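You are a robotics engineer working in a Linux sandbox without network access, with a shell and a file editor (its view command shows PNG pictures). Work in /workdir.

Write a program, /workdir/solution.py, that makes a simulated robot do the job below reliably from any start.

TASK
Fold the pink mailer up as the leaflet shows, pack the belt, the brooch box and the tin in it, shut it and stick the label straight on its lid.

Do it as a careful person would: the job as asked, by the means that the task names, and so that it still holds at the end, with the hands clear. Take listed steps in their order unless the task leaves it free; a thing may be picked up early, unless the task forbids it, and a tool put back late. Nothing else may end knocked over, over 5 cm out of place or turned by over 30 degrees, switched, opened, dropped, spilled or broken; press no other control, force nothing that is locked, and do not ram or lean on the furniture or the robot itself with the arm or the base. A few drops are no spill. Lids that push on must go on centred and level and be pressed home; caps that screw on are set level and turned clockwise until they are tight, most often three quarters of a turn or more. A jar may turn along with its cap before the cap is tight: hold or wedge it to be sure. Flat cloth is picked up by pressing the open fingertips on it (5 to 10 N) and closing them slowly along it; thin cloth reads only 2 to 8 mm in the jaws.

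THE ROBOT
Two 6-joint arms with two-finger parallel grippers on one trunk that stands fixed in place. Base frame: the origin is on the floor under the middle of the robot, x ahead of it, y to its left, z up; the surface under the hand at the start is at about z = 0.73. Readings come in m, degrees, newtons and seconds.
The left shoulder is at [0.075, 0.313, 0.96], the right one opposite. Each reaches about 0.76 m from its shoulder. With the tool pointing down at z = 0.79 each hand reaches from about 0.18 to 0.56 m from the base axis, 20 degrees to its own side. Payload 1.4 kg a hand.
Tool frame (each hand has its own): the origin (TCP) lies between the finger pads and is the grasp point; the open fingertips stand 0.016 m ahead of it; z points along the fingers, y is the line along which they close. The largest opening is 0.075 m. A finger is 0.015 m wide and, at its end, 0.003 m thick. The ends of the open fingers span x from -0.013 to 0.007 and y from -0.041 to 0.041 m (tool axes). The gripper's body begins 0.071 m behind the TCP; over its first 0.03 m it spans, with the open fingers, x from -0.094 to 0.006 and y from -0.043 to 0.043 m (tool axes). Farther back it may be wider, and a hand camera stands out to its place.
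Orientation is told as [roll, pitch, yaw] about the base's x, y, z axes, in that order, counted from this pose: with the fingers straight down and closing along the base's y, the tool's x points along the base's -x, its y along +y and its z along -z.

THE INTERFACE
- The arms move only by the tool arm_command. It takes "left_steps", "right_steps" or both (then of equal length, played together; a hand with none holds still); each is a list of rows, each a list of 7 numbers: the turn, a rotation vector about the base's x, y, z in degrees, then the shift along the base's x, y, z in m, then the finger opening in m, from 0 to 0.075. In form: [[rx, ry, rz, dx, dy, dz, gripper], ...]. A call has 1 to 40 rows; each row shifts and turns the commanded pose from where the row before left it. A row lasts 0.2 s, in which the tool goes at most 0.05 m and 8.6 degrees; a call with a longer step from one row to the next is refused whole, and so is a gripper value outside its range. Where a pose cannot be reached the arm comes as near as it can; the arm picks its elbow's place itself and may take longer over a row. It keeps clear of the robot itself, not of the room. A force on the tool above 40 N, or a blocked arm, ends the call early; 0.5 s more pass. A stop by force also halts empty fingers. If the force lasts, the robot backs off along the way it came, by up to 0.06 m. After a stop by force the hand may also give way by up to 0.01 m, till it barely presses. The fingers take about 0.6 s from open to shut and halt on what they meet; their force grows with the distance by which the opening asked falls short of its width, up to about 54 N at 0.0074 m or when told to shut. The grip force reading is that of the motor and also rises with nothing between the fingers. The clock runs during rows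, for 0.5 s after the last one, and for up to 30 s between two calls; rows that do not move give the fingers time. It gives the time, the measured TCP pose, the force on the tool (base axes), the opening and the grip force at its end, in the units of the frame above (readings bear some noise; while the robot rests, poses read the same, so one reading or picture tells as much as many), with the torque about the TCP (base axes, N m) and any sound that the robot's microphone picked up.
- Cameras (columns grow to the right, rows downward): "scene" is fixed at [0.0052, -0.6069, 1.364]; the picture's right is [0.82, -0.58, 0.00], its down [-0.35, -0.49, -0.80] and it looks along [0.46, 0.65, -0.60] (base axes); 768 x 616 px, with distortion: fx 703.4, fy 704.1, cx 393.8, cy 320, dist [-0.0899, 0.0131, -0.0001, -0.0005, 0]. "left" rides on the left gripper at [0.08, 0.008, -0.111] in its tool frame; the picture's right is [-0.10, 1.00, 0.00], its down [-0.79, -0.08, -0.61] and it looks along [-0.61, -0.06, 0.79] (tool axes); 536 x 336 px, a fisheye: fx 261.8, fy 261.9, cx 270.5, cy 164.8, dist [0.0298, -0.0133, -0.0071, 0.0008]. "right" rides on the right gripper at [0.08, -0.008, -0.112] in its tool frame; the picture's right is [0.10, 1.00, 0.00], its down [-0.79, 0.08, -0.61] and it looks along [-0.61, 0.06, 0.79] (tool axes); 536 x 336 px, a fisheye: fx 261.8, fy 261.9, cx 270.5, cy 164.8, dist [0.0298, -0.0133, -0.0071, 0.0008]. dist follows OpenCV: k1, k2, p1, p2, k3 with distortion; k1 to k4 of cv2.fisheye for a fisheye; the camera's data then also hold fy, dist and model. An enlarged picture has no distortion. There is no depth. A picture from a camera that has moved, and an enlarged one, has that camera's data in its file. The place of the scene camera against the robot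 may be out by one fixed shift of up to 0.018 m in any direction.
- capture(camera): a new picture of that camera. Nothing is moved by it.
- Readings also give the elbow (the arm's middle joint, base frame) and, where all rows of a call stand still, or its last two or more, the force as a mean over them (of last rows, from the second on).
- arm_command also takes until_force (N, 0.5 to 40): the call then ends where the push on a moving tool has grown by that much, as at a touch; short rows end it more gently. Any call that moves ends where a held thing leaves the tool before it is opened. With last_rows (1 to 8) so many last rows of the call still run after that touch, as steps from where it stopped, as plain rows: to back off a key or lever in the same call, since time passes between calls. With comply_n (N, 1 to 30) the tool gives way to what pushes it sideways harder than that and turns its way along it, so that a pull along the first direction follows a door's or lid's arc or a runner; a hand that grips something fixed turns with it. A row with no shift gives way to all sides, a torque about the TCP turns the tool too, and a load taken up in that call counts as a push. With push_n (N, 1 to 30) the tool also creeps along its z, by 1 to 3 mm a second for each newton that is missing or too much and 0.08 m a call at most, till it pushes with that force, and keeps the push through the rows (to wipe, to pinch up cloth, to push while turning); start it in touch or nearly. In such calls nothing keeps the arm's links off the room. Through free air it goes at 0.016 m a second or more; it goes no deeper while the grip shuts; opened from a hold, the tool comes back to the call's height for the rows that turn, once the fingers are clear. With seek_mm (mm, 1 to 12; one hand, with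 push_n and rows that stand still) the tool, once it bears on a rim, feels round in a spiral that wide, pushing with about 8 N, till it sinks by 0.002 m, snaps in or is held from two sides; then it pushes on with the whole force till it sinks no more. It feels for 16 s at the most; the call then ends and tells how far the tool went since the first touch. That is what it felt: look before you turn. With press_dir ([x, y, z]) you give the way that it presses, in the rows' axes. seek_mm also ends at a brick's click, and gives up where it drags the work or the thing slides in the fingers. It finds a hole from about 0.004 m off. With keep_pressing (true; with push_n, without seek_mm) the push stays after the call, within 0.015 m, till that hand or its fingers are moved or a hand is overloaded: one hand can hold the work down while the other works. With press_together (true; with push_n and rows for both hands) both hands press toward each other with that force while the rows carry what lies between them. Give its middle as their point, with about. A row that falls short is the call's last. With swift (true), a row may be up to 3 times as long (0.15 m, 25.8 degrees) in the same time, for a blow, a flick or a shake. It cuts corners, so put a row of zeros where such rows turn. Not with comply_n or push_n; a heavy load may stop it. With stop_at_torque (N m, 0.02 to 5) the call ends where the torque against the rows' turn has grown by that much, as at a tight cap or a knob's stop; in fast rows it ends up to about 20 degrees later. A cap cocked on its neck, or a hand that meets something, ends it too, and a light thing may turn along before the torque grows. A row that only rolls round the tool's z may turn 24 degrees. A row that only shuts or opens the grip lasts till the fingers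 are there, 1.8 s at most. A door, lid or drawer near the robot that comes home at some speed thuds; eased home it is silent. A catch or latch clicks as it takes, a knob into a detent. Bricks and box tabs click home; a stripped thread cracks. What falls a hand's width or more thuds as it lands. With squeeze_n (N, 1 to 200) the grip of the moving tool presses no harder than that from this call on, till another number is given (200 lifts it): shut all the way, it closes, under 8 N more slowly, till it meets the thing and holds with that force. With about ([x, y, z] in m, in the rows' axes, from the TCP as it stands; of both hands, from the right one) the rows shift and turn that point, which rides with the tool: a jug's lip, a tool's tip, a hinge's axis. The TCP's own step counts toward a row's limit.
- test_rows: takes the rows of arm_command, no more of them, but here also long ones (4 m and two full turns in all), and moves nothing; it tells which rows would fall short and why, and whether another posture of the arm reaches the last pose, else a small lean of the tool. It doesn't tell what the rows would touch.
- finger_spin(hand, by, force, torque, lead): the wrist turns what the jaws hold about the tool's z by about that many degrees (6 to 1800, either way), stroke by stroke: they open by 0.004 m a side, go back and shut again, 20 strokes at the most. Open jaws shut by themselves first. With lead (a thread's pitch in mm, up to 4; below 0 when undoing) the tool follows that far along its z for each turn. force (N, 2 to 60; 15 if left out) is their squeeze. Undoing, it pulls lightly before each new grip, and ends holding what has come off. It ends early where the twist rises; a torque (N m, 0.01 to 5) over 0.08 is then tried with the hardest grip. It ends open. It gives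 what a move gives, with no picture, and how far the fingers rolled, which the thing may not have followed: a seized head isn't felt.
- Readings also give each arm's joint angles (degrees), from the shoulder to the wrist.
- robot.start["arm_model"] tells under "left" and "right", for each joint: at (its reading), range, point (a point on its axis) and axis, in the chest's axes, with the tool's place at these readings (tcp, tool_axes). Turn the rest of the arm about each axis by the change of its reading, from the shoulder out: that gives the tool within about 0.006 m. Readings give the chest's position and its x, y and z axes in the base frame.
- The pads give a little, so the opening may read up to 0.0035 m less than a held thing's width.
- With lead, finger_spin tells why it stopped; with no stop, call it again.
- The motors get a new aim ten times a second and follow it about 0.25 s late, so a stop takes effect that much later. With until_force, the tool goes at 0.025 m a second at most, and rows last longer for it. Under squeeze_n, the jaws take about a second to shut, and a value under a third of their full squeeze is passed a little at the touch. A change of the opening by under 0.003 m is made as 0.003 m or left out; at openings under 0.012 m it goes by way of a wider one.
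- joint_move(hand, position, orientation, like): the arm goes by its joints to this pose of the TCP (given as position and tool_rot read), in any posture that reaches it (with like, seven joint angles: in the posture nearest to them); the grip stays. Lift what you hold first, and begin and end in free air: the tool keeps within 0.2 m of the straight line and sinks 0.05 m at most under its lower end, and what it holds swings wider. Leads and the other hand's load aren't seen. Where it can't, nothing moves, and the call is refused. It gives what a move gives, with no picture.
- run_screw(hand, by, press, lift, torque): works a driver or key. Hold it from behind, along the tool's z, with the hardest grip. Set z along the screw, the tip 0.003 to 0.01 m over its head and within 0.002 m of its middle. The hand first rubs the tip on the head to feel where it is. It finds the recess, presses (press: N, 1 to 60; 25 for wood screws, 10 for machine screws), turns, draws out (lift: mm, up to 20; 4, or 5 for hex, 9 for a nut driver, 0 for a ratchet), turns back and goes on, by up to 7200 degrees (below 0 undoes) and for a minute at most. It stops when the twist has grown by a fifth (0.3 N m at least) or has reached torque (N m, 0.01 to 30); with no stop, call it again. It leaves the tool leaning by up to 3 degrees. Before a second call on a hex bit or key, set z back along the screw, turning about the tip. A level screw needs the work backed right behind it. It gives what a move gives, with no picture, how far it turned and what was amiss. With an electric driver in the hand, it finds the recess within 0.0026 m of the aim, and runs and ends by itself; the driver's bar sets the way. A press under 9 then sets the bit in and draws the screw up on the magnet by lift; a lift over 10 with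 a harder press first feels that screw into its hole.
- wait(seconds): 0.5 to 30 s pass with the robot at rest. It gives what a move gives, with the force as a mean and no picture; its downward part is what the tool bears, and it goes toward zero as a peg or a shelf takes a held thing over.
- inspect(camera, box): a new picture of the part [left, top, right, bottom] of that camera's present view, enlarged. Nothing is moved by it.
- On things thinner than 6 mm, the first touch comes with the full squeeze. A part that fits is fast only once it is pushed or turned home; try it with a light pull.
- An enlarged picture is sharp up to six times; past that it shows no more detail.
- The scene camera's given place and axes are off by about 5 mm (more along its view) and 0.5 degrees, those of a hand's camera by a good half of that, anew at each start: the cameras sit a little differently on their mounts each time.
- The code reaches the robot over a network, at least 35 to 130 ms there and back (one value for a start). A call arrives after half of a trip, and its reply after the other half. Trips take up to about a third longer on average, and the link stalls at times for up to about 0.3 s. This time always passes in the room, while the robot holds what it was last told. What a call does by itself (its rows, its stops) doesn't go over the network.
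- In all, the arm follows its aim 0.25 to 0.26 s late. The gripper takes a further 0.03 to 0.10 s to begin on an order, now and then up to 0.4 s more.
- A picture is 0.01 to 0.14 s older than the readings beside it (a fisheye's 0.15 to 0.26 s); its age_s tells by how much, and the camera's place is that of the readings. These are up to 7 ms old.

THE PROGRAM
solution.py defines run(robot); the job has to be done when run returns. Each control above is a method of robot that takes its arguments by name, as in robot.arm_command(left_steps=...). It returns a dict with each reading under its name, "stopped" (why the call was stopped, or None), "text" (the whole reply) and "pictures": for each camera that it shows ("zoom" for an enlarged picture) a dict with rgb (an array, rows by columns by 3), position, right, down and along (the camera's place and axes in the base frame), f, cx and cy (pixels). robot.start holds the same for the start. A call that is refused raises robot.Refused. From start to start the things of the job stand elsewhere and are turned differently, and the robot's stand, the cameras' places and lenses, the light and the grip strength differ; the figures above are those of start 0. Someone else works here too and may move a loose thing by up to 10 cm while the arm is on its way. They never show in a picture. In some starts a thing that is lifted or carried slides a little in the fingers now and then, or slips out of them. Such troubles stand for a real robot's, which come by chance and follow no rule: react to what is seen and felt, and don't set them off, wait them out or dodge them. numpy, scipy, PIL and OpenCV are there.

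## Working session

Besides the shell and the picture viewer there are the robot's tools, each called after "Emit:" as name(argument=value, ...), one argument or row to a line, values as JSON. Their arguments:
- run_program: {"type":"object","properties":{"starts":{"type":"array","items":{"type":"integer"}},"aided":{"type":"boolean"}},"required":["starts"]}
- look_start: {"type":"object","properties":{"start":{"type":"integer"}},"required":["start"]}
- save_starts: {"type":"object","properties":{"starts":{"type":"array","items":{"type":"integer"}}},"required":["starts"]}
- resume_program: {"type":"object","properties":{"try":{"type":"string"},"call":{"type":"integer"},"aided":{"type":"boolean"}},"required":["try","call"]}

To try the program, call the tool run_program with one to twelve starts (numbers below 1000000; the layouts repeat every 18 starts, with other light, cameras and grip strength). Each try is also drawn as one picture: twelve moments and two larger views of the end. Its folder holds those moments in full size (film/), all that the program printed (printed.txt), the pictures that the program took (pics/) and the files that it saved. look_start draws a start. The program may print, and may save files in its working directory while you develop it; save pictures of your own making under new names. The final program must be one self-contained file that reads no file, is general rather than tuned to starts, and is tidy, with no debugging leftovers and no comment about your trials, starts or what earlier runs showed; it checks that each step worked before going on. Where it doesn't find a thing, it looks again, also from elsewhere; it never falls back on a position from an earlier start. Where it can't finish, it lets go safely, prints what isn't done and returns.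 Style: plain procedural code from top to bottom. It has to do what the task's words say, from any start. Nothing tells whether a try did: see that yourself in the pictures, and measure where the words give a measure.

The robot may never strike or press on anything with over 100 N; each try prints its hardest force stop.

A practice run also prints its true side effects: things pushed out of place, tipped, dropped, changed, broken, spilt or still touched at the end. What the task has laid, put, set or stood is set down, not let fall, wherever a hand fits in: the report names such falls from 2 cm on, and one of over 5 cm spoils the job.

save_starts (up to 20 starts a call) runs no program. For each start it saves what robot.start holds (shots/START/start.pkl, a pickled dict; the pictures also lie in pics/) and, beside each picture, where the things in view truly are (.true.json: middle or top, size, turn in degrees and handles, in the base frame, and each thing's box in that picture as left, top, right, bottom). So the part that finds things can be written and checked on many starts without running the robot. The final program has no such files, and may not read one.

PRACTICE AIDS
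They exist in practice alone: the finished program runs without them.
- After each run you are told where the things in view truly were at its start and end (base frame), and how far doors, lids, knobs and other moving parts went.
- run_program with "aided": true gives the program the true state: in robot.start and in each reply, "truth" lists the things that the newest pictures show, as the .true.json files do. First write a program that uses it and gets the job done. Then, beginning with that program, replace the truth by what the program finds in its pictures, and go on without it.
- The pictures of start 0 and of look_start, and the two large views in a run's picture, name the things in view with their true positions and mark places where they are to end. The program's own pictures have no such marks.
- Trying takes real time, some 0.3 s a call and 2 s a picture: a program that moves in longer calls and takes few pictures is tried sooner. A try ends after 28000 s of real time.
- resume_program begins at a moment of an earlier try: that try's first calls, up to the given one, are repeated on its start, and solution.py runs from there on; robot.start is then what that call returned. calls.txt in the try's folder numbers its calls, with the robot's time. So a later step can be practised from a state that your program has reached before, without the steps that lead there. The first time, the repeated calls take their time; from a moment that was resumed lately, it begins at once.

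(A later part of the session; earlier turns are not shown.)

```bash
cd /workdir && awk '$1>=1285 && $1<=1326' runs/089_start49/log.txt | cut -c1-200; echo; for s in 51 52 53 54 55 58 59 60 61 62 63; do echo "$s: $(grep -E '^[0-9]+ tuck l' runs/089_start$s/log.txt | cut -c1-80 | head -3| tr '\n' '|')"; awk '/===== 8/{f=1} f&&/lag/{printf "%s/%s/%s ",$3,$5,$7} /tuck l aim/{if(f)exit}' runs/089_start$s/log.txt; echo; done; cat lg.sh
```

```text
1285 LOOK 3 c=0.91 moved -2.4,-2.0,-0.3 l:-3 t:5 llw:0 | err -0.9,-2.5,0.4 | M[370 -11 732] -90 t0 bw=90 fw=89 rbe=90 rfe=90 riw=89 row=90 rwt=90 t=1
1285 plan left 10.3
1299 settle left 3 [-0.5 -0.2 -2.3]
1303 lag -12 r 45 extra 0.0 moved [ 4. -2. -1.] M[369 -11 732] -89 t1 bw=90 llw=-1 rbe=90 rfe=90 riw=89 rlw=3 row=90 rwt=90 t=18
1305 lag 1 r 43 extra -0.7 moved [ 2. -2. -0.] M[369 -11 732] -89 t0 bw=90 llw=-1 rbe=90 rfe=90 riw=89 rlw=3 row=90 rwt=90 t=18
1307 lag 13 r 37 extra -0.6 moved [-0. -2. -0.] M[368 -12 732] -88 t0 bw=90 llw=-1 l=1 rbe=90 rfe=90 riw=89 rlw=2 row=90 rwt=90 t=18
1309 lag 8 r 38 extra 0.6 moved [-1. -2. -0.] M[368 -12 732] -88 t0 bw=90 llw=-1 l=1 rbe=90 rfe=90 riw=89 rlw=3 row=90 rwt=90 t=23
1311 lag 16 r 29 extra 1.4 moved [-3. -2.  0.] M[367 -13 732] -87 t0 bw=90 llw=-1 l=2 rbe=90 rfe=90 riw=89 rlw=3 row=90 rwt=90 t=24
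1313 lag 13 r 31 extra 2.9 moved [-3. -2. -0.] M[366 -13 732] -86 t0 bw=90 llw=-1 l=2 rbe=90 rfe=90 riw=89 rlw=4 row=90 rwt=90 t=26
1315 lag 13 r 30 extra 3.0 moved [-4. -2. -0.] M[366 -13 732] -86 t0 bw=90 llw=-1 l=2 rbe=90 rfe=90 riw=89 rlw=4 row=90 rwt=90 t=26
1317 lag 21 r 18 extra 3.0 moved [-7. -1.  0.] M[365 -13 732] -86 t0 bw=90 llw=-1 l=2 rbe=90 rfe=90 riw=89 rlw=4 row=90 rwt=90 t=16
1319 lag 2 r 8 extra 3.0 moved [-12.   0.  -0.] M[364 -14 731] -85 t0 bw=91 llw=-1 l=2 rbe=90 rfe=90 riw=89 rlw=4 row=90 rwt=90 t=14
1321 lag -57 r 12 extra 3.0 moved [-14.   1.   0.] M[364 -14 731] -85 t0 bw=91 llw=-1 l=2 rbe=90 rfe=90 riw=89 rlw=4 row=90 rwt=90 t=13
1323 lag -47 r 13 extra -0.7 moved [-14.   1.   0.] M[364 -14 731] -85 t0 bw=91 llw=-1 l=2 rbe=90 rfe=90 riw=89 rlw=4 row=90 rwt=90 t=13
1325 tuck l aim [-30.8   3.3 150.2] is [-37.5  40.8 153.7] M[364 -14 731] -85 t0 bw=91 llw=-1 l=2 rbe=90 rfe=90 riw=89 rlw=4 row=90 rwt=90 t=13

51: 1281 tuck l aim [-31.1   1.5 149.2] is [-35.2  40.7 154.6] M[377 -13 731] -86 t0|1398 tuck l aim [-31.   15.7 150. ] is [-34.6  13.  141.4] M[380 -10 732] -88 t0|
-10/44/0.0 3/43/-0.7 10/42/-0.5 20/29/0.4 15/30/2.2 14/31/3.0 28/24/3.0 35/12/3.0 -54/8/3.0 -53/11/-0.7 
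52: 1361 tuck l aim [-30.5  13.  148.5] is [-36.7  14.3 142.5] M[380  -9 732] -83 t0|
-14/46/0.0 -6/47/-0.7 -5/46/-0.7 2/40/-0.7 16/34/-0.5 5/38/1.2 3/36/1.7 -11/43/2.2 -8/47/0.7 
53: 1463 tuck l aim [-30.2  10.1 149.9] is [-31.5  47.4 154. ] M[372   0 731] -87 t0|1570 tuck l aim [-30.5  14.2 149.2] is [-34.1  13.3 144.8] M[371   3 732] -89 t0|
-13/46/0.0 -1/46/-0.7 2/45/-0.7 12/36/-0.6 10/37/0.6 20/31/1.5 19/32/3.0 35/20/3.0 -18/7/3.0 -49/13/0.6 
54: 1259 tuck l aim [-30.8  13.8 149.7] is [-32.5  13.5 147.6] M[374  -7 732] -86 t0|
-12/46/0.0 2/46/-0.7 4/44/-0.5 0/42/-0.1 12/36/-0.1 -2/47/1.2 -5/47/0.9 -7/48/0.3 -2/47/-0.5 
55: 1328 tuck l aim [-30.3  13.6 149.1] is [-40.7   4.3 138.2] M[378 -22 732] -90 t1|
-11/45/0.0 2/44/-0.7 10/42/-0.6 4/43/0.4 5/39/0.7 15/33/1.2 8/36/2.7 -22/62/3.0 -12/60/0.6 -6/59/-0.7 
58: 1281 tuck l aim [-31.8  10.4 148.3] is [-38.9   9.9 140.6] M[376  13 732] -74 t0|
-12/46/0.0 0/45/-0.7 -2/45/-0.7 9/37/-0.7 23/28/0.2 5/37/2.9 -6/39/3.0 -14/50/2.1 -8/50/0.2 
59: 1323 tuck l aim [-30.6  15.8 149.6] is [-40.   14.1 143.5] M[382  12 732] -74 t0|
-17/46/0.0 -5/46/-0.7 -4/46/-0.7 3/40/-0.7 17/33/-0.4 3/40/1.5 1/38/1.8 -13/50/1.9 -6/49/0.0 
60: 1231 tuck l aim [-30.2  12.7 148. ] is [-30.3  12.  147.5] M[357   5 732] -88 t0|
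-14/45/0.0 -2/43/-0.7 6/35/-0.7 19/29/-0.2 -2/38/1.8 -14/47/1.6 -5/46/-0.0 -3/47/-0.7 0/46/-0.7 
61: 1391 tuck l aim [-31.    8.5 145.7] is [-31.7   7.7 142.7] M[398 -16 732] -89 t0|
12/46/0.0 9/46/0.8 17/42/1.5 0/42/2.7 -9/46/2.7 -10/48/2.0 -8/47/1.1 -8/50/0.2 -3/47/-0.7 
62: 1353 tuck l aim [-30.3   9.1 148.8] is [-31.2  48.4 161. ] M[403 -23 731] -88 t0|1454 tuck l aim [-30.9  14.9 149.9] is [-35.6  14.2 138.7] M[400 -22 732] -89 t0|
-18/48/0.0 -10/47/-0.7 -1/46/-0.7 10/41/-0.7 6/41/0.0 22/35/0.4 16/37/2.2 13/36/3.0 22/28/3.0 44/11/3.0 -75/5/3.0 
63: 1327 tuck l aim [-30.2  12.1 148.1] is [-32.2  12.9 145.7] M[392  14 732] -75 t0|
-13/46/0.0 -7/45/-0.7 -8/47/-0.7 -4/45/-0.7 4/45/-0.7 6/44/-0.3 -4/47/0.5 -3/45/-0.0 
#!/bin/bash
# lg.sh RUN START first_call last_call [exclude-regex]
awk -v a=${3:-0} -v b=${4:-99999} '$1+0>=a && $1+0<=b' runs/$1_start$2/log.txt | grep -v -E "^[0-9]+ (${5:-settle|room|plan|saved|lag|spot})" | sed -E 's/np.float64//g; s/ +/ /g; s/\[ /[/g; s/ (l|t|llw|rlw|lbe|rbe|lfe|rfe|row|low)=-?1\b//g' | cut -c1-${W:-170}
```

```bash
cd /workdir && cat src/20_motion.py
```

```text
# ---------------------------------------------------------------- moving the arms
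# Paths are planned for the true fingertips. The commands differ from them by the calibrated
# errors of the joints, by what the soft joints need to push with a given force, and by their friction.

ARM = {}
# Rows: the joints' offsets, their sag for each N m, and the shift and turn of the camera on its mount.
USUAL_ERRORS = np.array([[0] * 6, [0, 0.06, 0.07, 0.45, 0.4, 0], [0] * 6], float)
ERROR_SPREAD = np.array([[2] * 6, [0, 0.03, 0.05, 0.2, 0.2, 0], [3, 3, 3, 0.3, 0.3, 0.3]])
FLEX = vec(0.06, 0.06, 0.07, 0.45, 0.4, 0.4)             # degrees a N m by which the links give, unseen by the motors
FRICTION = vec(0.2, 0.45, 0.4, 0.35, 0.25, 0.25)       # degrees by which a joint trails its command
# By how much a command may lead each joint, the fingertips, and these beyond 4 mm a newton, before the arm counts as blocked.
MOST_LAG = vec(7.5, 7.5, 7.5, 11, 11, 11, 112, 38)


def start_arms(robot):
    STATE.update({"robot": robot, "reply": robot.start, "heard": "", "at work on": (), "drags": 0, "caution": 0, "locked": []})
    for hand in HANDS:
        ARM[hand] = dict(zip(("offset", "sag", "mount"), USUAL_ERRORS), way_out=[])
        (p, R), (eye, camera_axes) = read_pose(hand), given_pose(robot.start["pictures"][hand])
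        ARM[hand]["camera"] = (R.T @ (eye - p), R.T @ camera_axes)
        restart_arm(hand, 1000 * robot.start[hand + "_finger_gap"])


def pose(p, R, gap=0.0, force=(0, 0, 0), finger=0):
    """A waypoint. With finger +1 or -1, p is the end of that finger's pad instead of the middle."""
    return dict(p=np.asarray(p, float) - finger * gap / 2 * R[..., 1], R=R, gap=float(gap),
                force=np.asarray(force, float), torque=np.zeros(3), finger=finger)


def contact(way):
    return way["p"] + np.asarray(way["finger"] * way["gap"] / 2)[..., None] * way["R"][..., 1]


def read_pose(hand):
    reply = STATE["reply"]
    R = Rotation.from_euler("xyz", reply[hand + "_tool_rot"], degrees=True).as_matrix() @ TOOL_DOWN
    return 1000 * vec(*reply[hand + "_position"]) + TIP * R[:, 2], R


def given_pose(picture):
    """The place and axes of a camera as its picture tells them."""
    u, _, v = np.linalg.svd(np.array([picture["right"], picture["down"], picture["along"]]).T)
    return 1000 * np.array(picture["position"]), u @ v


def read_joints(hand):
    return inverse(hand, *read_pose(hand))[0]


def joint_error(hand, q, load=0.0):
    """By how much the joints truly stand off their readings, while they push with these torques."""
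    return ARM[hand]["offset"] + ARM[hand]["sag"] * gravity_torque(hand, q) - FLEX * load


def true_pose(hand):
    q = read_joints(hand)
    return forward(hand, q + joint_error(hand, q, ARM[hand]["load"]))[:2]


def read_gap(hand):
    return 1000 * STATE["reply"][hand + "_finger_gap"]


def restart_arm(hand, gap, load=0.0):
    """After a stop the arm is commanded to about where it reads, or read while it still bore a load."""
    q = read_joints(hand)
    ARM[hand].update(command=forward(hand, q + FLEX * load)[:2], q=q, drift=np.zeros(6), trim=np.zeros(6), load=0.0, exact=False)
    ARM[hand]["aim"] = pose(*true_pose(hand), min(gap, 75))


def between(a, b, t):
    w = {k: a[k] + t * (b[k] - a[k]) for k in ("p", "gap", "force", "torque", "finger")}
    return {**b, **w, "R": turn(t * rotvec(b["R"] @ a["R"].T)) @ a["R"]}


def push_torque(hand, q, way):
    """The joints' torques for a waypoint's force; less if the arm would lag so far as to count as blocked."""
    wrench = np.concatenate([np.degrees(way["force"]) / 1000, way["torque"]], -1)
    slopes = jacobian(hand, q, contact(way))
    torque = (wrench[..., None] * slopes).sum(-2)
    lag = torque / STIFFNESS
    tip_lag = np.linalg.norm(slopes[..., :3, :] @ lag[..., None], axis=-2)
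    lags = np.concatenate([np.abs(lag), tip_lag, tip_lag - 4 * np.sqrt(dot(way["force"], way["force"]))], -1)
    return torque / np.maximum(1, (lags / MOST_LAG).max(-1, keepdims=True))


def as_commanded(hand, way):
    """The pose that the robot is told for a waypoint, which is the one that its own guard looks at."""
    q = inverse(hand, way["p"], way["R"])[0]
    torque = push_torque(hand, q, way)
    p, R = forward(hand, q - joint_error(hand, q, torque) + torque / STIFFNESS)[:2]
    return {**way, "p": p, "R": R}


def row_to(hand, way):
    """The row of arm_command that takes a hand to a waypoint close by."""
    arm = ARM[hand]
    q, margin = inverse(hand, way["p"], way["R"])
    if margin < 0:
        raise TurnedDown(f"a place is out of the {hand} arm's reach")
    torque = push_torque(hand, q, way)
    q = q - joint_error(hand, q, torque)
    arm["drift"] = np.clip(arm["drift"] + (q - arm["q"]) / 0.25, -1, 1)
    arm["trim"] = arm["trim"] * np.exp(-np.abs(q - arm["q"]) / 3)
    p, R = forward(hand, q + torque / STIFFNESS + FRICTION * arm["drift"] + arm["trim"])[:2]
    p0, R0 = arm["command"]
    shift = (p - TIP * R[:, 2]) - (p0 - TIP * R0[:, 2])
    arm.update(command=(p, R), aim=way, q=q, load=torque)
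    return [*rotvec(R @ R0.T), *(shift / 1000), float(np.clip(way.get("shut", way["gap"]), 0, 75)) / 1000]


def play(ways, **options):
    """Play as many waypoints, a row each, as fit in one call. Gives how many were passed, and any reason to stop."""
    before = {hand: dict(ARM[hand]) for hand in ways[0]}
    steps, numbers = {hand + "_steps": [] for hand in before}, []
    try:
        for number, way in enumerate(ways):
            if len(numbers) > 35:
                break
            rows = [row_to(hand, way[hand]) for hand in before]
            count = int(max(max(np.linalg.norm(r[:3]) / 8.4, np.linalg.norm(r[3:6]) / 0.048) for r in rows)) + 1
            numbers += [number] * count
            for step, r in zip(steps.values(), rows):
                step += [[float(v) / count for v in r[:6]] + [r[6]]] * count
        verdict = STATE["robot"].test_rows(**steps)["text"]
        if "fall short" in verdict:
            STATE["caution"] += 7
            raise TurnedDown("the arms cannot make a move: " + verdict)
    except Failed:
        ARM.update(before)
        raise
    STATE["reply"] = STATE["robot"].arm_command(**steps, **options)
    STATE["heard"] += STATE["reply"].get("heard") or ""
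    stop = STATE["reply"]["stopped"]
    row = re.search(r"row (\d+)", stop or "")
    return numbers[int(row[1]) - 1] if row else numbers[-1] + 1, stop


def spaced(paths, speed, spin, push):
    """The hands' waypoints for each row, at so many mm, degrees and newtons a row."""
    paths = {hand: [ARM[hand]["aim"]] + (path if isinstance(path, list) else [path]) for hand, path in paths.items()}
    longest = max(map(len, paths.values()))
    paths = {hand: path + path[-1:] * (longest - len(path)) for hand, path in paths.items()}
    ways = []
    for i in range(1, longest):
        count = max(max(np.linalg.norm(path[i]["p"] - path[i - 1]["p"]) / speed,
                        np.linalg.norm(rotvec(path[i]["R"] @ path[i - 1]["R"].T)) / spin,
                        np.linalg.norm(path[i]["force"] - path[i - 1]["force"]) / push,
                        abs(path[i]["gap"] - path[i - 1]["gap"]) / 25) for path in paths.values())
        count = max(1, int(np.ceil(count - 1e-6)))
        ways += [{hand: between(path[i - 1], path[i], (k + 1) / count) for hand, path in paths.items()}
                 for k in range(count)]
    return ways


def move(paths, speed=20.0, spin=6.0, push=4.0, rest=1, patience=2, **options):
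    """Lead one hand or both through waypoints. A stop slackens both arms; they go on gently, so many times."""
    ways = spaced(paths, speed, spin, push)
    ways += ways[-1:] * rest
    while ways:
        passed, stop = play(ways, **options)
        ways = ways[passed:]
        if stop:
            note("STOP", stop[:70])  #dev
            aims = {hand: ARM[hand]["aim"] for hand in HANDS}
            for hand, aim in aims.items():
                restart_arm(hand, aim["gap"], ARM[hand]["load"] * (hand not in stop))
                ARM[hand]["aim"]["shut"] = aim.get("shut", aim["gap"])
            patience -= 1
            if patience < 0:
                raise Failed("an arm was stopped: " + stop)
            ways = [{**aims, **way} for way in ways]
            ways = spaced(ways[0] if ways else aims, 3, 2, 1.5) + ways[1:]


def jump(hand, way):
    """Go by the joints to a pose in free air; this also tells the robot the exact command."""
    q = inverse(hand, way["p"], way["R"])[0]
    q = q - joint_error(hand, q)
    p, R = forward(hand, q)[:2]
    STATE["reply"] = STATE["robot"].joint_move(
        hand=hand, position=[float(v) for v in (p - TIP * R[:, 2]) / 1000],
        orientation=[float(v) for v in Rotation.from_matrix(R @ TOOL_DOWN).as_euler("xyz", degrees=True)],
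        like=[float(v) for v in np.insert(q, 2, 0)])
    ARM[hand].update(command=(p, R), aim=dict(way, gap=ARM[hand]["aim"]["gap"]), q=q, drift=np.zeros(6), trim=np.zeros(6),
                     exact=True)


def settle(hand, tolerance=1.0):
    """In free air, nudge the joints until the fingertips are where they are meant to be."""
    for nudges in range(4):
        arm = ARM[hand]
        lag = arm["q"] - read_joints(hand)
        slope = jacobian(hand, arm["q"])[:3]
        if np.linalg.norm(slope @ lag) < tolerance:
            break
        if nudges and np.linalg.norm(slope @ lag) > 12:
            raise Failed(f"something is in the {hand} hand's way")
        large = np.linalg.norm(slope * lag, axis=0) > tolerance / 2
        arm["trim"] = arm["trim"] + np.where(large & (lag * arm["drift"] > 0), lag, 0)
        arm["drift"] = np.where(large, np.sign(lag), arm["drift"])
        move({hand: arm["aim"]}, rest=0)
    note("settle", hand, nudges, jacobian(hand, arm["q"])[:3] @ (arm["q"] - read_joints(hand)))  #dev
```

```bash
cd /workdir && L=$(grep "===== 8" runs/089_start52/log.txt | cut -d' ' -f1); W=200 ./lg.sh 089 52 $L 9999 "settle|saved|lag|spot" | sed -E 's/ (rbe|rfe|riw|row|rwt|lfe|lbe|low)=(89|90)//g' | head -80
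```

```text
1297 ===== 8 do_left_flaps t=1560 real=1291
1297 place 12.3 [374.4 -0.8 730.7] -82.8 0
1297 room right 0.0
1315 pinched 2.3 r aim [63. 54.7 92.5] is [63.2 54.9 92.3] M[382 -7 732] -84 t0 bw=89 fw=89
1329 LOOK 3 c=0.95 moved -0.8,-1.7,0.2 l:-3 t:2 llw:-2 | err -0.5,-2.3,0.1 | M[382 -7 732] -84 t0 bw=89 fw=89
1329 plan left 0.0
1361 tuck l aim [-30.5 13. 148.5] is [-36.7 14.3 142.5] M[380 -9 732] -83 t0 bw=90 lwt=89 t=124
1375 LOOK 3 c=0.95 moved -0.1,-0.8,0.4 l:-2 t:72 | err -1.5,-2.0,0.5 | M[381 -8 732] -84 t0 bw=90 fw=90 t=69
1375 plan left 63.7
1409 left lid wing l aim [-39.6 38.7 115.7] is [-39.9 39.7 113.8] M[382 -7 732] -85 t0 llw=160 lwt=89 t=69
1442 LOOK 6 c=0.97 moved 0.3,3.2,-1.1 l:-2 t:70 llw:88 | err -0.3,0.1,0.4 | M[382 -7 731] -85 t0 llw=90 lwt=89
1442 ===== 9 do_right_wing t=1720 real=1453
1442 place 9.1 [375. -0.1 730.7] -83.3 0
1442 room left 0.0
1462 pinched 2.0 l aim [-35. 37.2 174. ] is [-35.2 36.7 174.1] M[383 -7 732] -85 t0 bw=90 liw=90 llw=90 lwt=89 t=70
1476 LOOK 3 c=0.95 moved 0.5,0.8,0.1 l:-1 t:70 rlw:1 | err 0.2,0.9,0.5 | M[382 -7 732] -85 t0 bw=90 liw=90 llw=90 lwt=89 t=69
1476 plan right 40.9
1514 right lid wing r aim [38.1 40. 116.3] is [38.1 38.9 114.5] M[382 -7 732] -85 t0 bw=90 llw=90 rlw=165 t=70
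1547 LOOK 6 c=0.95 moved -1.0,-0.0,-0.3 l:-1 t:69 rlw:94 | err -0.8,0.9,0.2 | M[382 -7 731] -85 t0 liw=90 llw=90 lwt=89 rlw=93
1547 ===== 10 do_lid t=1839 real=1538
1547 place 35.0 [375.8 0.5 730.7] -83.5 0
1547 room right 1.8
1547 hold left 269.4
1557 press l aim [-40. -61.5 3.4] is [-9.8 -35.9 45.7] M[387 -15 732] -84 t0 bw=90 fw=90 liw=90 llw=90 lwt=89
1572 lid 44.1 lag -3.4 extra 0.0 r aim [0. 39.2 165.2] is [1.9 37.4 160.9] M[387 -15 731] -84 t0 fw=90 liw=90 llw=90 lwt=89 l=3 rlw=93 t=100
1575 lid 44.1 lag -1.9 extra 0.0 r aim [0. 39.2 155.6] is [1.8 36.8 152.8] M[387 -15 731] -84 t0 fw=90 liw=90 llw=90 lwt=89 l=4 rlw=93 t=110
1578 lid 33.9 lag -2.7 extra 0.0 r aim [0. 38.7 145.9] is [2.6 35.9 142. ] M[387 -15 731] -84 t0 fw=90 liw=90 llw=90 lwt=89 l=5 rlw=93 t=128
1581 lid 34.2 lag -5.6 extra 0.0 r aim [0. 24.3 141.5] is [0.7 19.4 137. ] M[387 -15 731] -84 t0 fw=90 liw=90 llw=90 lwt=89 l=15 rlw=93 t=126
1584 lid 34.2 lag -3.1 extra 0.0 r aim [0. 11. 134.5] is [0.8 8.8 131.5] M[387 -15 732] -84 t0 fw=90 liw=90 llw=90 lwt=89 l=24 rlw=93 t=125
1587 lid 37.1 lag 3.7 extra 0.0 r aim [0. -0.7 125.4] is [1.2 3.2 126. ] M[387 -15 732] -84 t0 fw=90 liw=90 llw=90 lwt=89 l=27 rlw=93 t=126
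1590 lid 36.8 lag 16.2 extra 0.2 r aim [0. -10.5 114.3] is [0.9 3.2 123.2] M[387 -15 732] -84 t0 fw=90 liw=90 llw=90 lwt=89 l=27 rlw=93 t=130
1593 lid 37.1 lag 16.0 extra 1.2 r aim [0. -10.5 114.3] is [0.9 2.9 123.2] M[387 -15 732] -84 t0 fw=90 liw=90 llw=90 lwt=89 l=27 rlw=93 t=130
1596 lid 37.1 lag 16.3 extra 2.2 r aim [0. -10.5 114.3] is [0.5 3. 123.6] M[387 -15 732] -84 t0 fw=90 liw=90 llw=90 lwt=89 l=27 rlw=93 t=130
1599 lid 38.6 lag 27.9 extra 3.2 r aim [0. -18. 101.7] is [-0.2 2.9 120.6] M[387 -15 731] -84 t0 fw=90 liw=90 llw=90 lwt=89 l=27 rlw=93 t=133
1602 lid 38.9 lag 27.4 extra 4.0 r aim [0. -18. 101.7] is [0.1 2.6 120.1] M[387 -15 732] -84 t0 fw=89 liw=90 llw=90 lwt=89 l=27 rlw=93 t=134
1605 lid 40.9 lag 36.2 extra 4.0 r aim [0. -22.2 90.8] is [-0.8 4.2 116.9] M[387 -15 732] -84 t0 fw=88 liw=90 llw=90 lwt=89 l=28 rlw=93 t=138
1608 lid 43.2 lag 39.7 extra 4.0 r aim [0. -23.1 81.8] is [-2. 7. 111.3] M[387 -15 732] -84 t0 fw=88 liw=90 llw=90 lwt=89 l=28 rlw=93 t=139
1611 lid 47.0 lag 40.7 extra 4.0 r aim [0. -22.2 74.1] is [-3.8 8.7 105.9] M[387 -15 732] -84 t0 fw=88 liw=90 llw=90 lwt=89 l=29 rlw=93 t=132
1613 STOP stopped in row 4 (right hand): the arm was blocked; the commanded pose
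1615 STOP stopped in row 1 (right hand): the held thing left the tool; the comma
1617 STOP stopped in row 26 (right hand): the arm was blocked; the commanded pos
1617 TROUBLE an arm was stopped: stopped in row 26 (right hand): the arm was blocked; the commanded pose is now the measured one
1619 STOP stopped in row 7 (right hand): the held thing left the tool; the comma
1654 LOOK 6 c=0.95 moved -24.7,-12.1,-17.3 l:10 t:85 | err 0.5,0.7,-0.2 !llw:88/77 | M[368 18 731] -102 t0 liw=90 llw=77 lwt=89 rlw=93
1654 place 35.4 [361. 23.7 730.7] -100.9 0
1654 room right 0.0
1654 hold left 185.1
1664 press l aim [-40. -61.5 3.4] is [-39.6 -63.2 1.9] M[371 16 731] -103 t0 bw=90 fw=90 liw=90 llw=77 lwt=89 l=11
1681 lid 46.7 lag -5.3 extra 0.0 r aim [0. 26.8 158.5] is [4. 23.1 150.7] M[371 15 731] -103 t0 fw=90 liw=90 llw=77 lwt=89 l=15 rlw=93 t=100
1684 lid 43.8 lag -8.1 extra 0.0 r aim [0. 28. 149.2] is [6.8 21.7 136.7] M[373 14 731] -102 t0 fw=90 liw=90 llw=77 lwt=89 l=17 rlw=93 t=115
1687 lid 33.6 lag -7.8 extra 0.0 r aim [0. 28.7 140.3] is [7.7 24.2 129.1] M[371 14 731] -102 t0 fw=90 liw=91 llw=77 lwt=89 l=17 rlw=93 t=136
1690 lid 36.5 lag -6.1 extra 0.0 r aim [0. 11.6 132.9] is [8.5 8.6 123.6] M[368 13 732] -104 t0 fw=90 liw=91 llw=78 lwt=89 l=23 rlw=93 t=133
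1693 lid 36.5 lag 3.4 extra 0.0 r aim [0. -0. 124.2] is [8.7 6.5 119.9] M[367 13 732] -104 t0 fw=90 liw=90 lwt=89 l=24 rlw=93 t=136
1696 lid 37.7 lag 13.2 extra 0.3 r aim [0. -9.9 113.5] is [8.2 5.4 115.9] M[367 13 732] -105 t0 fw=90 liw=90 llw=80 lwt=89 l=24 rlw=93 t=139
1699 lid 37.7 lag 13.4 extra 1.2 r aim [0. -9.9 113.5] is [8.1 5.4 116.1] M[367 13 732] -105 t0 fw=90 liw=90 llw=79 lwt=89 l=24 rlw=93 t=139
1702 lid 37.7 lag 13.3 extra 2.2 r aim [0. -9.9 113.5] is [7.6 4.8 116.7] M[367 13 732] -105 t0 fw=90 liw=90 llw=79 lwt=89 l=24 rlw=93 t=139
1705 lid 40.0 lag 21.1 extra 3.2 r aim [0. -17.6 101.3] is [6.9 3.1 111.6] M[366 13 732] -105 t0 fw=90 liw=85 llw=79 lwt=95 l=26 rlw=93 t=136
1708 lid 40.0 lag 21.2 extra 4.0 r aim [0. -17.6 101.3] is [6.8 3.1 111.6] M[366 13 732] -105 t0 fw=90 liw=85 llw=78 lwt=95 l=26 rlw=93 t=137
1711 lid 40.0 lag 28.5 extra 4.0 r aim [0. -22.2 90.7] is [3.6 2.8 108.7] M[366 13 734] -106 t2 bw=91 fw=91 liw=85 llw=78 lwt=96 l=26 rlw=93 t=138
1714 lid 43.8 lag 30.3 extra 4.0 r aim [0. -23.1 81.8] is [1. 2.9 102.8] M[365 12 734] -107 t3 bw=91 fw=91 liw=85 llw=77 lwt=96 l=26 rlw=93 t=132
1717 lid 46.7 lag 30.4 extra 4.0 r aim [0. -22.2 74.1] is [-1.4 4.3 96.5] M[364 12 734] -107 t3 bw=91 fw=91 liw=85 llw=76 lwt=96 l=26 rlw=93 t=124
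1720 lid 46.4 lag 27.5 extra 4.0 r aim [0. -34.8 81.7] is [3.1 7.3 96.3] M[362 11 732] -110 t0 bw=91 fw=91 liw=85 llw=76 lwt=95 l=20 rlw=93 t=123
1723 lid 49.6 lag 26.5 extra 4.0 r aim [0. -39.8 83.8] is [4.8 9.9 97.1] M[361 11 731] -111 t0 bw=91 fw=91 liw=85 llw=76 lwt=95 l=11 rlw=93 t=119
1726 lid 62.9 lag 26.4 extra 4.0 r aim [0. -46.5 81.4] is [3.2 2.7 96.3] M[361 11 732] -111 t0 bw=91 fw=91 liw=86 llw=76 lwt=94 l=12 rlw=93 t=96
1729 lid 62.9 lag 28.2 extra 4.0 r aim [0. -48.1 74. ] is [2.5 2.7 95.4] M[361 11 732] -110 t0 bw=91 fw=91 liw=86 llw=76 lwt=94 l=13 rlw=93 t=96
1732 lid 62.6 lag 30.1 extra 4.0 r aim [0. -49. 64.] is [2.5 2.6 94.1] M[361 11 732] -110 t0 bw=91 fw=91 liw=86 llw=76 lwt=94 l=14 rlw=93 t=96
1741 lid end r aim [0. -49. 64.] is [1.1 2.1 94.2] M[361 12 732] -110 t0 bw=91 fw=91 llw=76 lwt=94 l=15 rlw=93 t=96
1768 LOOK 6 c=0.94 moved 11.5,-64.5,-0.3 l:11 t:71 | err -2.5,-1.4,-0.5 !llw:88/76 | M[304 17 731] -102 t0 liw=86 llw=76 lwt=94 rlw=93
1768 TROUBLE there is no place where the hands have room
1791 LOOK 6 c=0.95 moved 1.7,-2.5,1.0 l:11 t:78 | err -0.8,-3.9,0.5 !llw:88/76 | M[304 17 731] -102 t0 liw=86 llw=76 lwt=94 rlw=93
1791 TROUBLE there is no place where the hands have room
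1814 LOOK 6 c=0.95 moved -0.1,-0.1,0.1 l:11 t:78 | err -0.9,-4.0,0.6 !llw:88/76 | M[304 17 731] -102 t0 liw=86 llw=76 lwt=94 rlw=93
1814 EXC try: step()
```

```bash
cd /workdir && for s in 49 51 52 53 54 55 58 59 60 61 62 63; do awk -v s=$s '/===== 8/{f=1} /===== 10/{f=0} f&&/^[0-9]+ lag/{x=x sprintf("%s/%s/%s ",$3,$5,$7)} f&&/tuck l aim/{x=""} f&&/lid wing [lr] aim/{print s,$2,x; x=""}' runs/089_start$s/log.txt; done; for s in 51 52 53 54 55 58 59 60 61 62 63; do echo -n "$s: "; awk '/===== 10/{exit} {for(i=1;i<=NF;i++){if($i~/^(llw|rlw|t|l)=/){split($i,a,"=");v[a[1]]=a[2]}}} END{print v["llw"],v["rlw"],v["t"]}' runs/089_start$s/log.txt; done
```

```text
51 left -5/42/0.0 4/39/-0.7 -0/40/-0.1 -3/41/-0.2 -1/40/-0.6 1/41/-0.7 -0/44/-0.4 -1/41/-0.5 2/44/-0.7 2/45/-0.2 -3/43/0.1 
51 right -2/43/0.0 -1/41/-0.3 3/39/-0.4 -3/40/-0.1 2/39/-0.5 1/40/-0.1 -2/41/0.2 -1/42/-0.3 -1/42/-0.6 2/43/-0.7 -2/44/-0.3 
52 left -7/42/0.0 5/42/-0.7 -0/41/-0.2 -0/41/-0.2 2/40/-0.2 1/40/0.1 -0/42/0.4 -2/40/0.4 -1/41/-0.4 4/42/-0.5 -2/41/0.4 -0/41/0.1 
52 right -9/45/0.0 1/42/-0.7 -1/40/-0.6 -1/41/-0.7 1/41/-0.7 2/42/-0.6 -0/43/-0.2 0/45/-0.2 -2/43/-0.1 4/44/-0.6 1/43/0.2 
53 left -6/43/0.0 3/42/-0.6 -1/42/-0.3 2/39/-0.4 1/40/-0.2 1/41/-0.0 1/43/0.1 -1/42/0.3 0/42/0.2 2/42/0.2 1/41/0.6 0/40/0.8 
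53 right -4/43/0.0 -0/42/-0.5 1/41/-0.5 -1/42/-0.4 1/42/-0.6 4/43/-0.4 0/41/0.8 -1/41/0.8 -1/40/0.6 -1/40/0.5 -1/39/0.4 
54 left -7/43/0.0 -0/43/-0.7 0/41/-0.7 1/45/-0.7 0/43/-0.6 3/42/-0.5 1/44/0.1 -0/42/0.4 -0/41/0.2 0/43/0.2 3/41/0.2 -2/40/0.7 
54 right -5/43/0.0 7/40/-0.7 -3/42/0.2 -1/41/-0.1 0/41/-0.3 4/40/-0.3 0/41/0.7 -1/40/0.7 -2/40/0.4 6/43/-0.0 -3/42/0.9 
55 left -6/43/0.0 3/43/-0.7 1/42/-0.3 1/42/-0.1 1/41/-0.0 1/43/0.2 1/42/0.4 1/44/0.6 -1/40/0.9 0/41/0.6 1/40/0.7 -2/39/0.8 
55 right -6/45/0.0 -0/43/-0.7 0/42/-0.7 -1/42/-0.7 0/42/-0.7 3/43/-0.7 1/43/0.1 1/43/0.2 -1/41/0.6 -0/42/0.2 1/42/0.2 1/41/0.3 
58 left -5/43/0.0 4/42/-0.5 1/39/-0.0 -0/43/0.2 -0/40/0.1 2/42/0.0 -3/43/0.7 2/42/-0.2 -4/42/0.3 3/42/-0.3 -1/41/0.1 
58 right -5/42/0.0 1/40/-0.7 0/40/-0.6 -1/41/-0.5 -1/41/-0.7 1/42/-0.7 1/41/-0.6 1/42/-0.4 1/44/-0.3 -1/42/-0.1 2/42/-0.4 -3/42/0.0 
59 left -8/44/0.0 1/45/-0.6 3/42/-0.6 2/43/-0.2 4/43/0.1 3/42/0.6 2/41/1.1 2/41/1.3 -0/38/1.5 4/38/1.4 -7/36/2.0 
59 right -7/42/0.0 2/41/-0.7 -0/42/-0.5 1/42/-0.5 2/40/-0.4 2/41/-0.2 0/42/0.2 1/43/0.3 -2/41/0.6 0/42/0.0 0/42/0.1 
60 left -7/42/0.0 5/40/-0.7 -1/40/-0.0 0/41/-0.2 -0/42/-0.1 3/42/-0.2 1/41/0.5 -2/42/0.7 -3/42/0.2 3/43/-0.5 2/43/0.0 -2/41/0.3 
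60 right -4/42/0.0 1/41/-0.5 -1/41/-0.4 -2/41/-0.5 2/41/-0.7 1/42/-0.2 1/42/0.3 -3/40/0.6 -1/42/-0.4 2/43/-0.6 2/43/-0.3 
61 left -3/43/0.0 2/43/-0.5 -0/41/-0.2 -0/42/-0.3 2/41/-0.3 1/41/0.1 -1/43/0.5 -2/41/0.1 5/42/-0.4 -2/41/0.7 -1/41/0.3 
61 right -5/44/0.0 -1/43/-0.7 -1/42/-0.7 -1/40/-0.7 1/41/-0.7 3/44/-0.6 1/44/0.1 -2/43/0.5 4/43/-0.2 -2/41/0.7 1/41/0.4 
62 left -2/42/0.0 6/40/-0.3 -3/41/0.6 -1/39/0.3 1/38/0.2 1/38/0.3 -3/39/0.6 0/37/-0.0 -4/38/-0.0 -0/42/-0.7 -0/43/-0.7 -2/43/-0.7 
62 right -6/41/0.0 1/41/-0.7 -0/39/-0.6 -1/40/-0.7 2/40/-0.7 2/41/-0.3 -1/42/0.1 0/40/-0.2 2/40/-0.2 1/42/0.2 1/42/0.4 
63 left -7/46/0.0 3/42/-0.6 2/42/-0.3 1/42/-0.2 1/42/-0.1 2/41/0.1 1/43/0.4 0/42/0.5 -2/42/0.5 2/42/0.3 2/42/0.5 -1/40/0.9 
63 right -5/44/0.0 4/43/-0.6 1/43/-0.1 -0/41/-0.0 4/41/-0.1 5/41/0.5 -0/41/1.2 1/40/1.2 -2/39/1.3 0/38/1.0 -1/39/1.1 
51: 94 92 69
52: 90 93 70
53: 91 92 70
54: 91 95 66
55: 94 93 58
58: 91 164 71
59: 96 163 69
60: 91 89 66
61: 92 91 68
62: 94 89 75
63: 92 165 70
```

```bash
cd /workdir && for s in 51 52 53 54 55 58 59 60 61 62 63; do echo "== $s"; awk '/===== 10/{f=1} /===== 11/{f=0} f&&/hold left|press l|lid end|TROUBLE|STOP|LOOK/' runs/089_start$s/log.txt | sed -E 's/np.float64//g; s/ +/ /g; s/\[ /[/g; s/ (rbe|rfe|riw|row|rwt|lfe|lbe|low|liw|lwt|bw|fw)=(88|89|90|91)//g' | cut -c1-130 | head -6;  awk '/===== 10/{f=1} /===== 11/{f=0} f&&/ lag /{printf "%s/%s ",$5,$7}' runs/089_start$s/log.txt | cut -c1-200; echo; done
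```

```text
== 51
1586 hold left 177.1
1596 press l aim [-40. -61.5 2.9] is [-38.5 -62.7 1.5] M[385 -7 731] -90 t0 llw=94
1670 lid end r aim [-0. -49. 64.] is [2.6 -41.9 63.3] M[382 -11 731] -90 t0 llw=93 l=91 rlw=92 t=88
1697 LOOK 6 c=0.97 moved 4.6,-1.2,-0.9 l:90 t:86 | err 0.4,-0.2,-0.5 | M[382 -10 731] -90 t0 rlw=92
-2.3/0.0 -1.6/0.0 -2.1/0.0 -6.2/0.0 -3.2/0.0 -0.2/0.0 3.2/0.0 4.5/0.2 2.4/0.5 -1.3/0.6 -5.5/0.6 -5.5/0.2 -2.8/0.0 -3.0/0.0 -2.6/0.0 -1.7/0.0 -0.5/0.0 

== 52
1547 hold left 269.4
1557 press l aim [-40. -61.5 3.4] is [-9.8 -35.9 45.7] M[387 -15 732] -84 t0 llw=90 l=-1
1613 STOP stopped in row 4 (right hand): the arm was blocked; the commanded pose
1615 STOP stopped in row 1 (right hand): the held thing left the tool; the comma
1617 STOP stopped in row 26 (right hand): the arm was blocked; the commanded pos
1617 TROUBLE an arm was stopped: stopped in row 26 (right hand): the arm was blocked; the commanded pose is now the measured one
-3.4/0.0 -1.9/0.0 -2.7/0.0 -5.6/0.0 -3.1/0.0 3.7/0.0 16.2/0.2 16.0/1.2 16.3/2.2 27.9/3.2 27.4/4.0 36.2/4.0 39.7/4.0 40.7/4.0 -5.3/0.0 -8.1/0.0 -7.8/0.0 -6.1/0.0 3.4/0.0 13.2/0.3 13.4/1.2 13.3/2.2 21.1

== 53
1754 hold left 312.6
1764 press l aim [-40. -61.5 3.4] is [-41.4 -61.5 2.4] M[374 3 731] -90 t0 llw=91
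1831 lid end r aim [0. -49. 64.] is [1.6 -40.7 63.9] M[371 0 731] -92 t0 llw=91 l=91 rlw=92 t=88
1858 LOOK 6 c=0.98 moved 5.3,-1.4,-2.2 l:106 t:78 | err 0.0,0.5,0.5 | M[370 0 731] -92 t0 rlw=92
-5.1/0.0 -7.4/0.0 -4.2/0.0 -6.6/0.0 -3.0/0.0 -0.5/0.0 3.0/0.0 3.7/0.2 -1.7/0.4 -5.3/0.3 -2.0/0.0 0.7/0.0 -1.6/0.1 -0.5/0.0 -0.4/0.0 0.0/0.0 

== 54
1451 hold left 79.1
1461 press l aim [-40. -61.5 2.9] is [-40.1 -60.4 2.3] M[387 -7 731] -88 t0 llw=91
1540 lid end r aim [0. -49. 64.] is [0.4 -43.7 64.2] M[383 -11 731] -91 t0 llw=91 l=91 rlw=94 t=88
1567 LOOK 6 c=0.97 moved 5.3,-2.1,-3.4 l:91 t:81 | err 0.7,1.0,0.4 | M[383 -11 731] -91 t0 rlw=94
-3.4/0.0 0.0/0.0 -0.4/0.0 -7.0/0.0 -3.9/0.0 0.6/0.0 3.9/0.0 5.2/0.3 4.7/0.6 4.0/0.9 -7.6/1.1 -8.9/0.6 -3.1/0.1 -0.7/0.0 -0.8/0.0 -1.5/0.0 -0.7/0.0 0.3/0.0 

== 55
1522 hold left 191.7
1532 press l aim [-40. -61.5 3.4] is [-38.8 -60.8 4.7] M[380 -23 731] -91 t0 llw=94
1609 lid end r aim [-0. -49. 64.] is [1.4 -43.2 64.5] M[377 -27 731] -94 t0 llw=94 l=91 rlw=93 t=88
1636 LOOK 6 c=0.97 moved 5.3,-1.1,-3.3 l:90 t:81 | err 1.1,1.3,-0.5 | M[377 -27 731] -94 t0 rlw=93
-5.8/0.0 -6.8/0.0 -6.0/0.0 -7.8/0.0 -4.1/0.0 -0.8/0.0 3.5/0.0 5.4/0.2 5.3/0.6 3.5/0.9 -6.5/1.1 -9.0/0.7 -2.8/0.1 -2.6/0.0 -2.4/0.0 -1.0/0.0 -1.3/0.0 0.3/0.0 

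== 58
1473 hold left 125.6
1483 press l aim [-40. -61.5 3.8] is [-37. -60.5 5.8] M[377 14 731] -76 t0 llw=91
1554 lid end r aim [-0. -49. 64.] is [2.2 -42.9 63.2] M[375 12 731] -78 t0 llw=91 l=91 rlw=92 t=88
1581 LOOK 6 c=0.97 moved 1.8,-3.5,-2.4 l:91 t:80 | err 0.8,-0.1,-0.4 | M[375 12 731] -78 t0 llw=91
-3.6/0.0 -8.7/0.0 -4.9/0.0 -6.9/0.0 -3.0/0.0 1.2/0.0 5.1/0.1 4.8/0.4 4.7/0.7 2.3/1.0 -2.0/1.2 -7.5/1.1 -3.7/0.6 1.4/0.3 -1.2/0.4 0.6/0.3 0.5/0.4 1.7/0.4 

== 59
1517 hold left 118.3
1527 press l aim [-40. -61.5 3.8] is [-40.8 -63.9 5.5] M[385 16 731] -76 t0 llw=96
1607 lid end r aim [0. -49. 64.] is [1.7 -41.7 64.3] M[381 12 731] -80 t0 llw=90 l=91 rlw=92 t=88
1634 LOOK 6 c=0.96 moved 1.5,-6.5,-4.2 l:90 t:83 | err -1.0,-0.3,-0.1 | M[381 12 731] -80 t0 liw=92 llw=90
-8.8/0.0 -12.1/0.0 -13.5/0.0 -8.7/0.0 -4.4/0.0 0.9/0.0 7.3/0.1 5.3/0.5 5.4/0.9 7.4/1.3 2.3/1.7 -9.6/1.9 -11.6/1.3 -4.5/0.5 0.8/0.2 -3.4/0.2 -3.2/0.0 -2.5/0.0 0.5/0.0 

== 60
1474 hold left 320
1474 TROUBLE there is no room for the left hand to hold the mailer
1474 hold left 68.3
1484 press l aim [-70. -61.5 3.8] is [-69.9 -58.3 4.4] M[358 7 731] -89 t0 llw=91 l=1
1554 lid end r aim [-0. -49. 64.] is [5.7 -44.9 63.5] M[362 5 731] -89 t0 llw=90 l=91 rlw=89 t=88
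1581 LOOK 6 c=0.97 moved 2.2,3.1,-0.2 l:91 t:80 | err -0.0,-1.3,-0.2 | M[362 5 731] -89 t0
1.3/0.0 -0.3/0.2 1.0/0.2 -9.5/0.4 -4.9/0.0 -2.8/0.0 1.6/0.0 4.2/0.1 2.8/0.4 -4.4/0.6 -5.4/0.3 -2.9/0.0 -5.5/0.0 -3.1/0.0 -2.0/0.0 -2.2/0.0 -0.6/0.0 

== 61
1583 hold left 66.7
1593 press l aim [-40. -61.5 2.9] is [-36.8 -60.3 3.9] M[402 -17 731] -90 t0 liw=92 llw=92 lwt=87
1664 lid end r aim [0. -49. 64.] is [1.6 -43.6 63.9] M[401 -19 731] -92 t0 llw=92 lwt=87 l=91 rlw=90 t=88
1691 LOOK 6 c=0.98 moved 4.5,-0.6,-2.9 l:87 t:84 | err 1.1,-1.4,0.2 | M[401 -19 731] -92 t0 lwt=87 rlw=90
-2.1/0.0 -0.5/0.0 0.0/0.0 -8.8/0.0 -5.2/0.0 -3.0/0.0 1.1/0.0 2.4/0.1 -0.8/0.2 -2.9/0.2 -2.2/0.0 -1.6/0.0 -0.5/0.0 0.2/0.0 0.6/0.0 -0.6/0.1 

== 62
1650 hold left 27.3
1660 STOP stopped in row 9 (left hand): the arm was blocked (hand on something o
1662 STOP stopped in row 30 (left hand): the arm was blocked (hand on something 
1664 STOP stopped in row 30 (left hand): the arm was blocked (hand on something 
1664 TROUBLE an arm was stopped: stopped in row 30 (left hand): the arm was blocked (hand on something outside); the commanded pos
1664 hold left 12.0
3.6/0.0 1.5/0.6 -15.3/0.9 -29.0/0.0 -30.2/0.0 -24.1/0.0 -17.6/0.0 -16.9/0.0 -16.2/0.0 -18.6/0.0 -18.1/0.0 -16.5/0.0 -13.7/0.0 -13.1/0.0 -13.7/0.0 -12.6/0.0 -3.8/0.0 -2.6/0.0 -1.3/0.0 -6.1/0.0 -2.8/0.0

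== 63
1511 hold left 121.8
1521 press l aim [-40. -61.5 3.8] is [-36.6 -62. 5.9] M[393 16 731] -76 t0 liw=92 llw=92
1604 lid end r aim [-0. -49. 64.] is [4.3 -42.9 63.6] M[387 10 731] -80 t0 llw=91 l=91 rlw=93 t=88
1631 LOOK 6 c=0.97 moved 4.8,-5.7,-3.4 l:89 t:80 | err -1.1,1.1,1.0 | M[387 10 731] -80 t0 liw=92 llw=91
-6.3/0.0 -9.0/0.0 -9.5/0.0 -8.8/0.0 -6.8/0.0 0.5/0.0 6.5/0.0 5.5/0.5 5.5/0.8 6.7/1.2 6.5/1.6 3.0/2.0 -10.1/2.2 -12.0/1.5 -8.2/0.8 1.8/0.2 -2.5/0.3 -1.4/0.1 -2.5/0.0 -0.0/0.0 
```

```bash
cd /workdir && sed -n 1,130p src/60_moves.py
```

```text
# ---------------------------------------------------------------- ways of handling the card
# A hand that is at work has a way out, by which it leaves when it is done or when something goes wrong.

def tool(z, x):
    """Tool axes from directions in the mailer's frame."""
    return axes(along_mailer(*z), along_mailer(*x))


def slanted(tilt, heading, roll=0.0):
    """Tool axes that point down and, by the tilt, along a heading in the mailer's frame (0 is X, 90 is Y)."""
    out = vec(cos(heading), sin(heading), 0)
    R = tool(sin(tilt) * out - cos(tilt) * UP, -out)
    return turn(roll * R[:, 2]) @ R


def overhang(R, thickness=3.0):
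    """How far the lowest corner of a fingertip lies under the middle of its end."""
    return 4.0 * abs(R[2, 0]) + thickness * abs(R[2, 1])


def shifted(way, shift=(0, 0, 0), **changes):
    return {**way, "p": way["p"] + shift, **changes}


def slack(way, rise=0.0):
    return shifted(way, rise * UP, force=np.zeros(3), torque=np.zeros(3))


def carried(way, place, yaw):
    """A waypoint as it is when the mailer has gone to another place."""
    T = turn((yaw - MAILER["yaw"]) * UP)
    return {**way, "p": place + (way["p"] - MAILER["place"]) @ T.T, "R": T @ way["R"], "force": way["force"] @ T.T}


def pause(seconds):
    STATE["reply"] = STATE["robot"].wait(seconds=seconds)


def enter(hand, path, bulk=0.0):
    """Go to the beginning of a path, which is also the way out."""
    travel(hand, path[0], rest=0, bulk=bulk)
    ARM[hand]["way_out"] = path[::-1]


def release(hand, way_out=None):
    """Ease off, open as far as on the way in, and leave."""
    way, out = ARM[hand]["aim"], way_out or ARM[hand]["way_out"]
    ARM[hand]["way_out"] = []
    if out:
        out = out[np.argmin([np.linalg.norm(w["p"] - way["p"]) for w in out]):]
        out = [pose(w["p"], w["R"], w["gap"]) for w in out]
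        opened = pose(way["p"], way["R"], out[0]["gap"])
        if opened["gap"] > way.get("shut", way["gap"]) + 3:
            move({hand: slack(way)}, push=3, rest=0)
            out = [opened, opened] + out
        move({hand: out}, speed=11, rest=0, squeeze_n=200)


def withdraw():
    """Both hands let go, the one that holds the mailer down last, and go home."""
    order = sorted(HANDS, key=lambda hand: ARM[hand].get("holding", False))
    for hand in order:
        release(hand)
        ARM[hand]["holding"] = False
    STATE["at work on"] = ()
    for hand in order[::-1]:
        go_home(hand)


def go_home(hand):
    way = ARM[hand]["aim"]
    if np.linalg.norm(way["p"] - home(hand)["p"]) > 15:
        travel(hand, home(hand), rest=0)
    if not ARM[hand]["exact"]:
        jump(hand, home(hand))


def land(hand, way):
    """From above a place, come down gently and then press as the waypoint says."""
    move({hand: slack(way, 5)}, speed=8, rest=0)
    move({hand: [slack(way, -1.5), shifted(way, force=-4 * UP)]}, speed=1.5, push=1, rest=0)
    move({hand: way}, push=3)


def press_on(hand, way, force):
    enter(hand, [slack(way, 25), slack(way, 8), slack(way)])
    land(hand, shifted(way, force=-force * UP))
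    show(hand, "press")  #dev


def hold(hand, spots, beside, folds, force=18.0, gaps=(60, 40, 0), most=np.inf):
    """Press the mailer down at one of some spots, out of the way of the other hand and of the coming folds."""
    best, least = None, most
    for rank, gap in enumerate(gaps):
        level = (np.abs(JAW_LINE[:, 2]) < 0.02) | (gap == 0)
        for spot in spots:
            k = knot((*spot, CARD)[:3], -UP, [{}, *folds], -force * UP, gap, only=level & (POINTING[:, 2] < -0.55))
            stances, cost, _ = knot_costs(hand, k, beside)
            way = knot_pose(k, stances)
            cost = cost + crowding(hand, slack(way, 25), k["shapes"][:1], beside[:1]) + 60 * rank
            cost = cost + 0.01 * np.degrees(np.arccos(-POINTING[stances, 2])) ** 2
            if len(cost) and cost.min() < least:
                best, least = knot_pose(k, stances[cost.argmin()]), cost.min()
    note("hold", hand, least)  #dev
    if best is None:
        raise Failed(f"there is no room for the {hand} hand to hold the mailer")
    press_on(hand, best, force)
    ARM[hand]["holding"] = True


def pinch(hand, path):
    """Go in along a path and shut the fingers on the faces of a panel."""
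    enter(hand, path)
    settle(hand)
    move({hand: path[1:]}, speed=10)
    settle(hand)
    move({hand: shifted(path[-1], gap=CARD, shut=0)}, rest=3, squeeze_n=200)
    show(hand, f"pinched {read_gap(hand):.1f}")  #dev
    if not 1 < read_gap(hand) < 5:
        raise Failed(f"the {hand} hand did not get hold of the card")
    ARM[hand]["holding"] = True


def bear(hand, force, point=None):
    """Bear down on what a hand has pinched, as if at another point if one is given."""
    way = ARM[hand]["aim"]
    lever = np.zeros(3) if point is None else point - way["p"]
    move({hand: shifted(way, force=-force * UP, torque=cross(lever, -force * UP) / 1000)}, push=2.5, rest=0)
```

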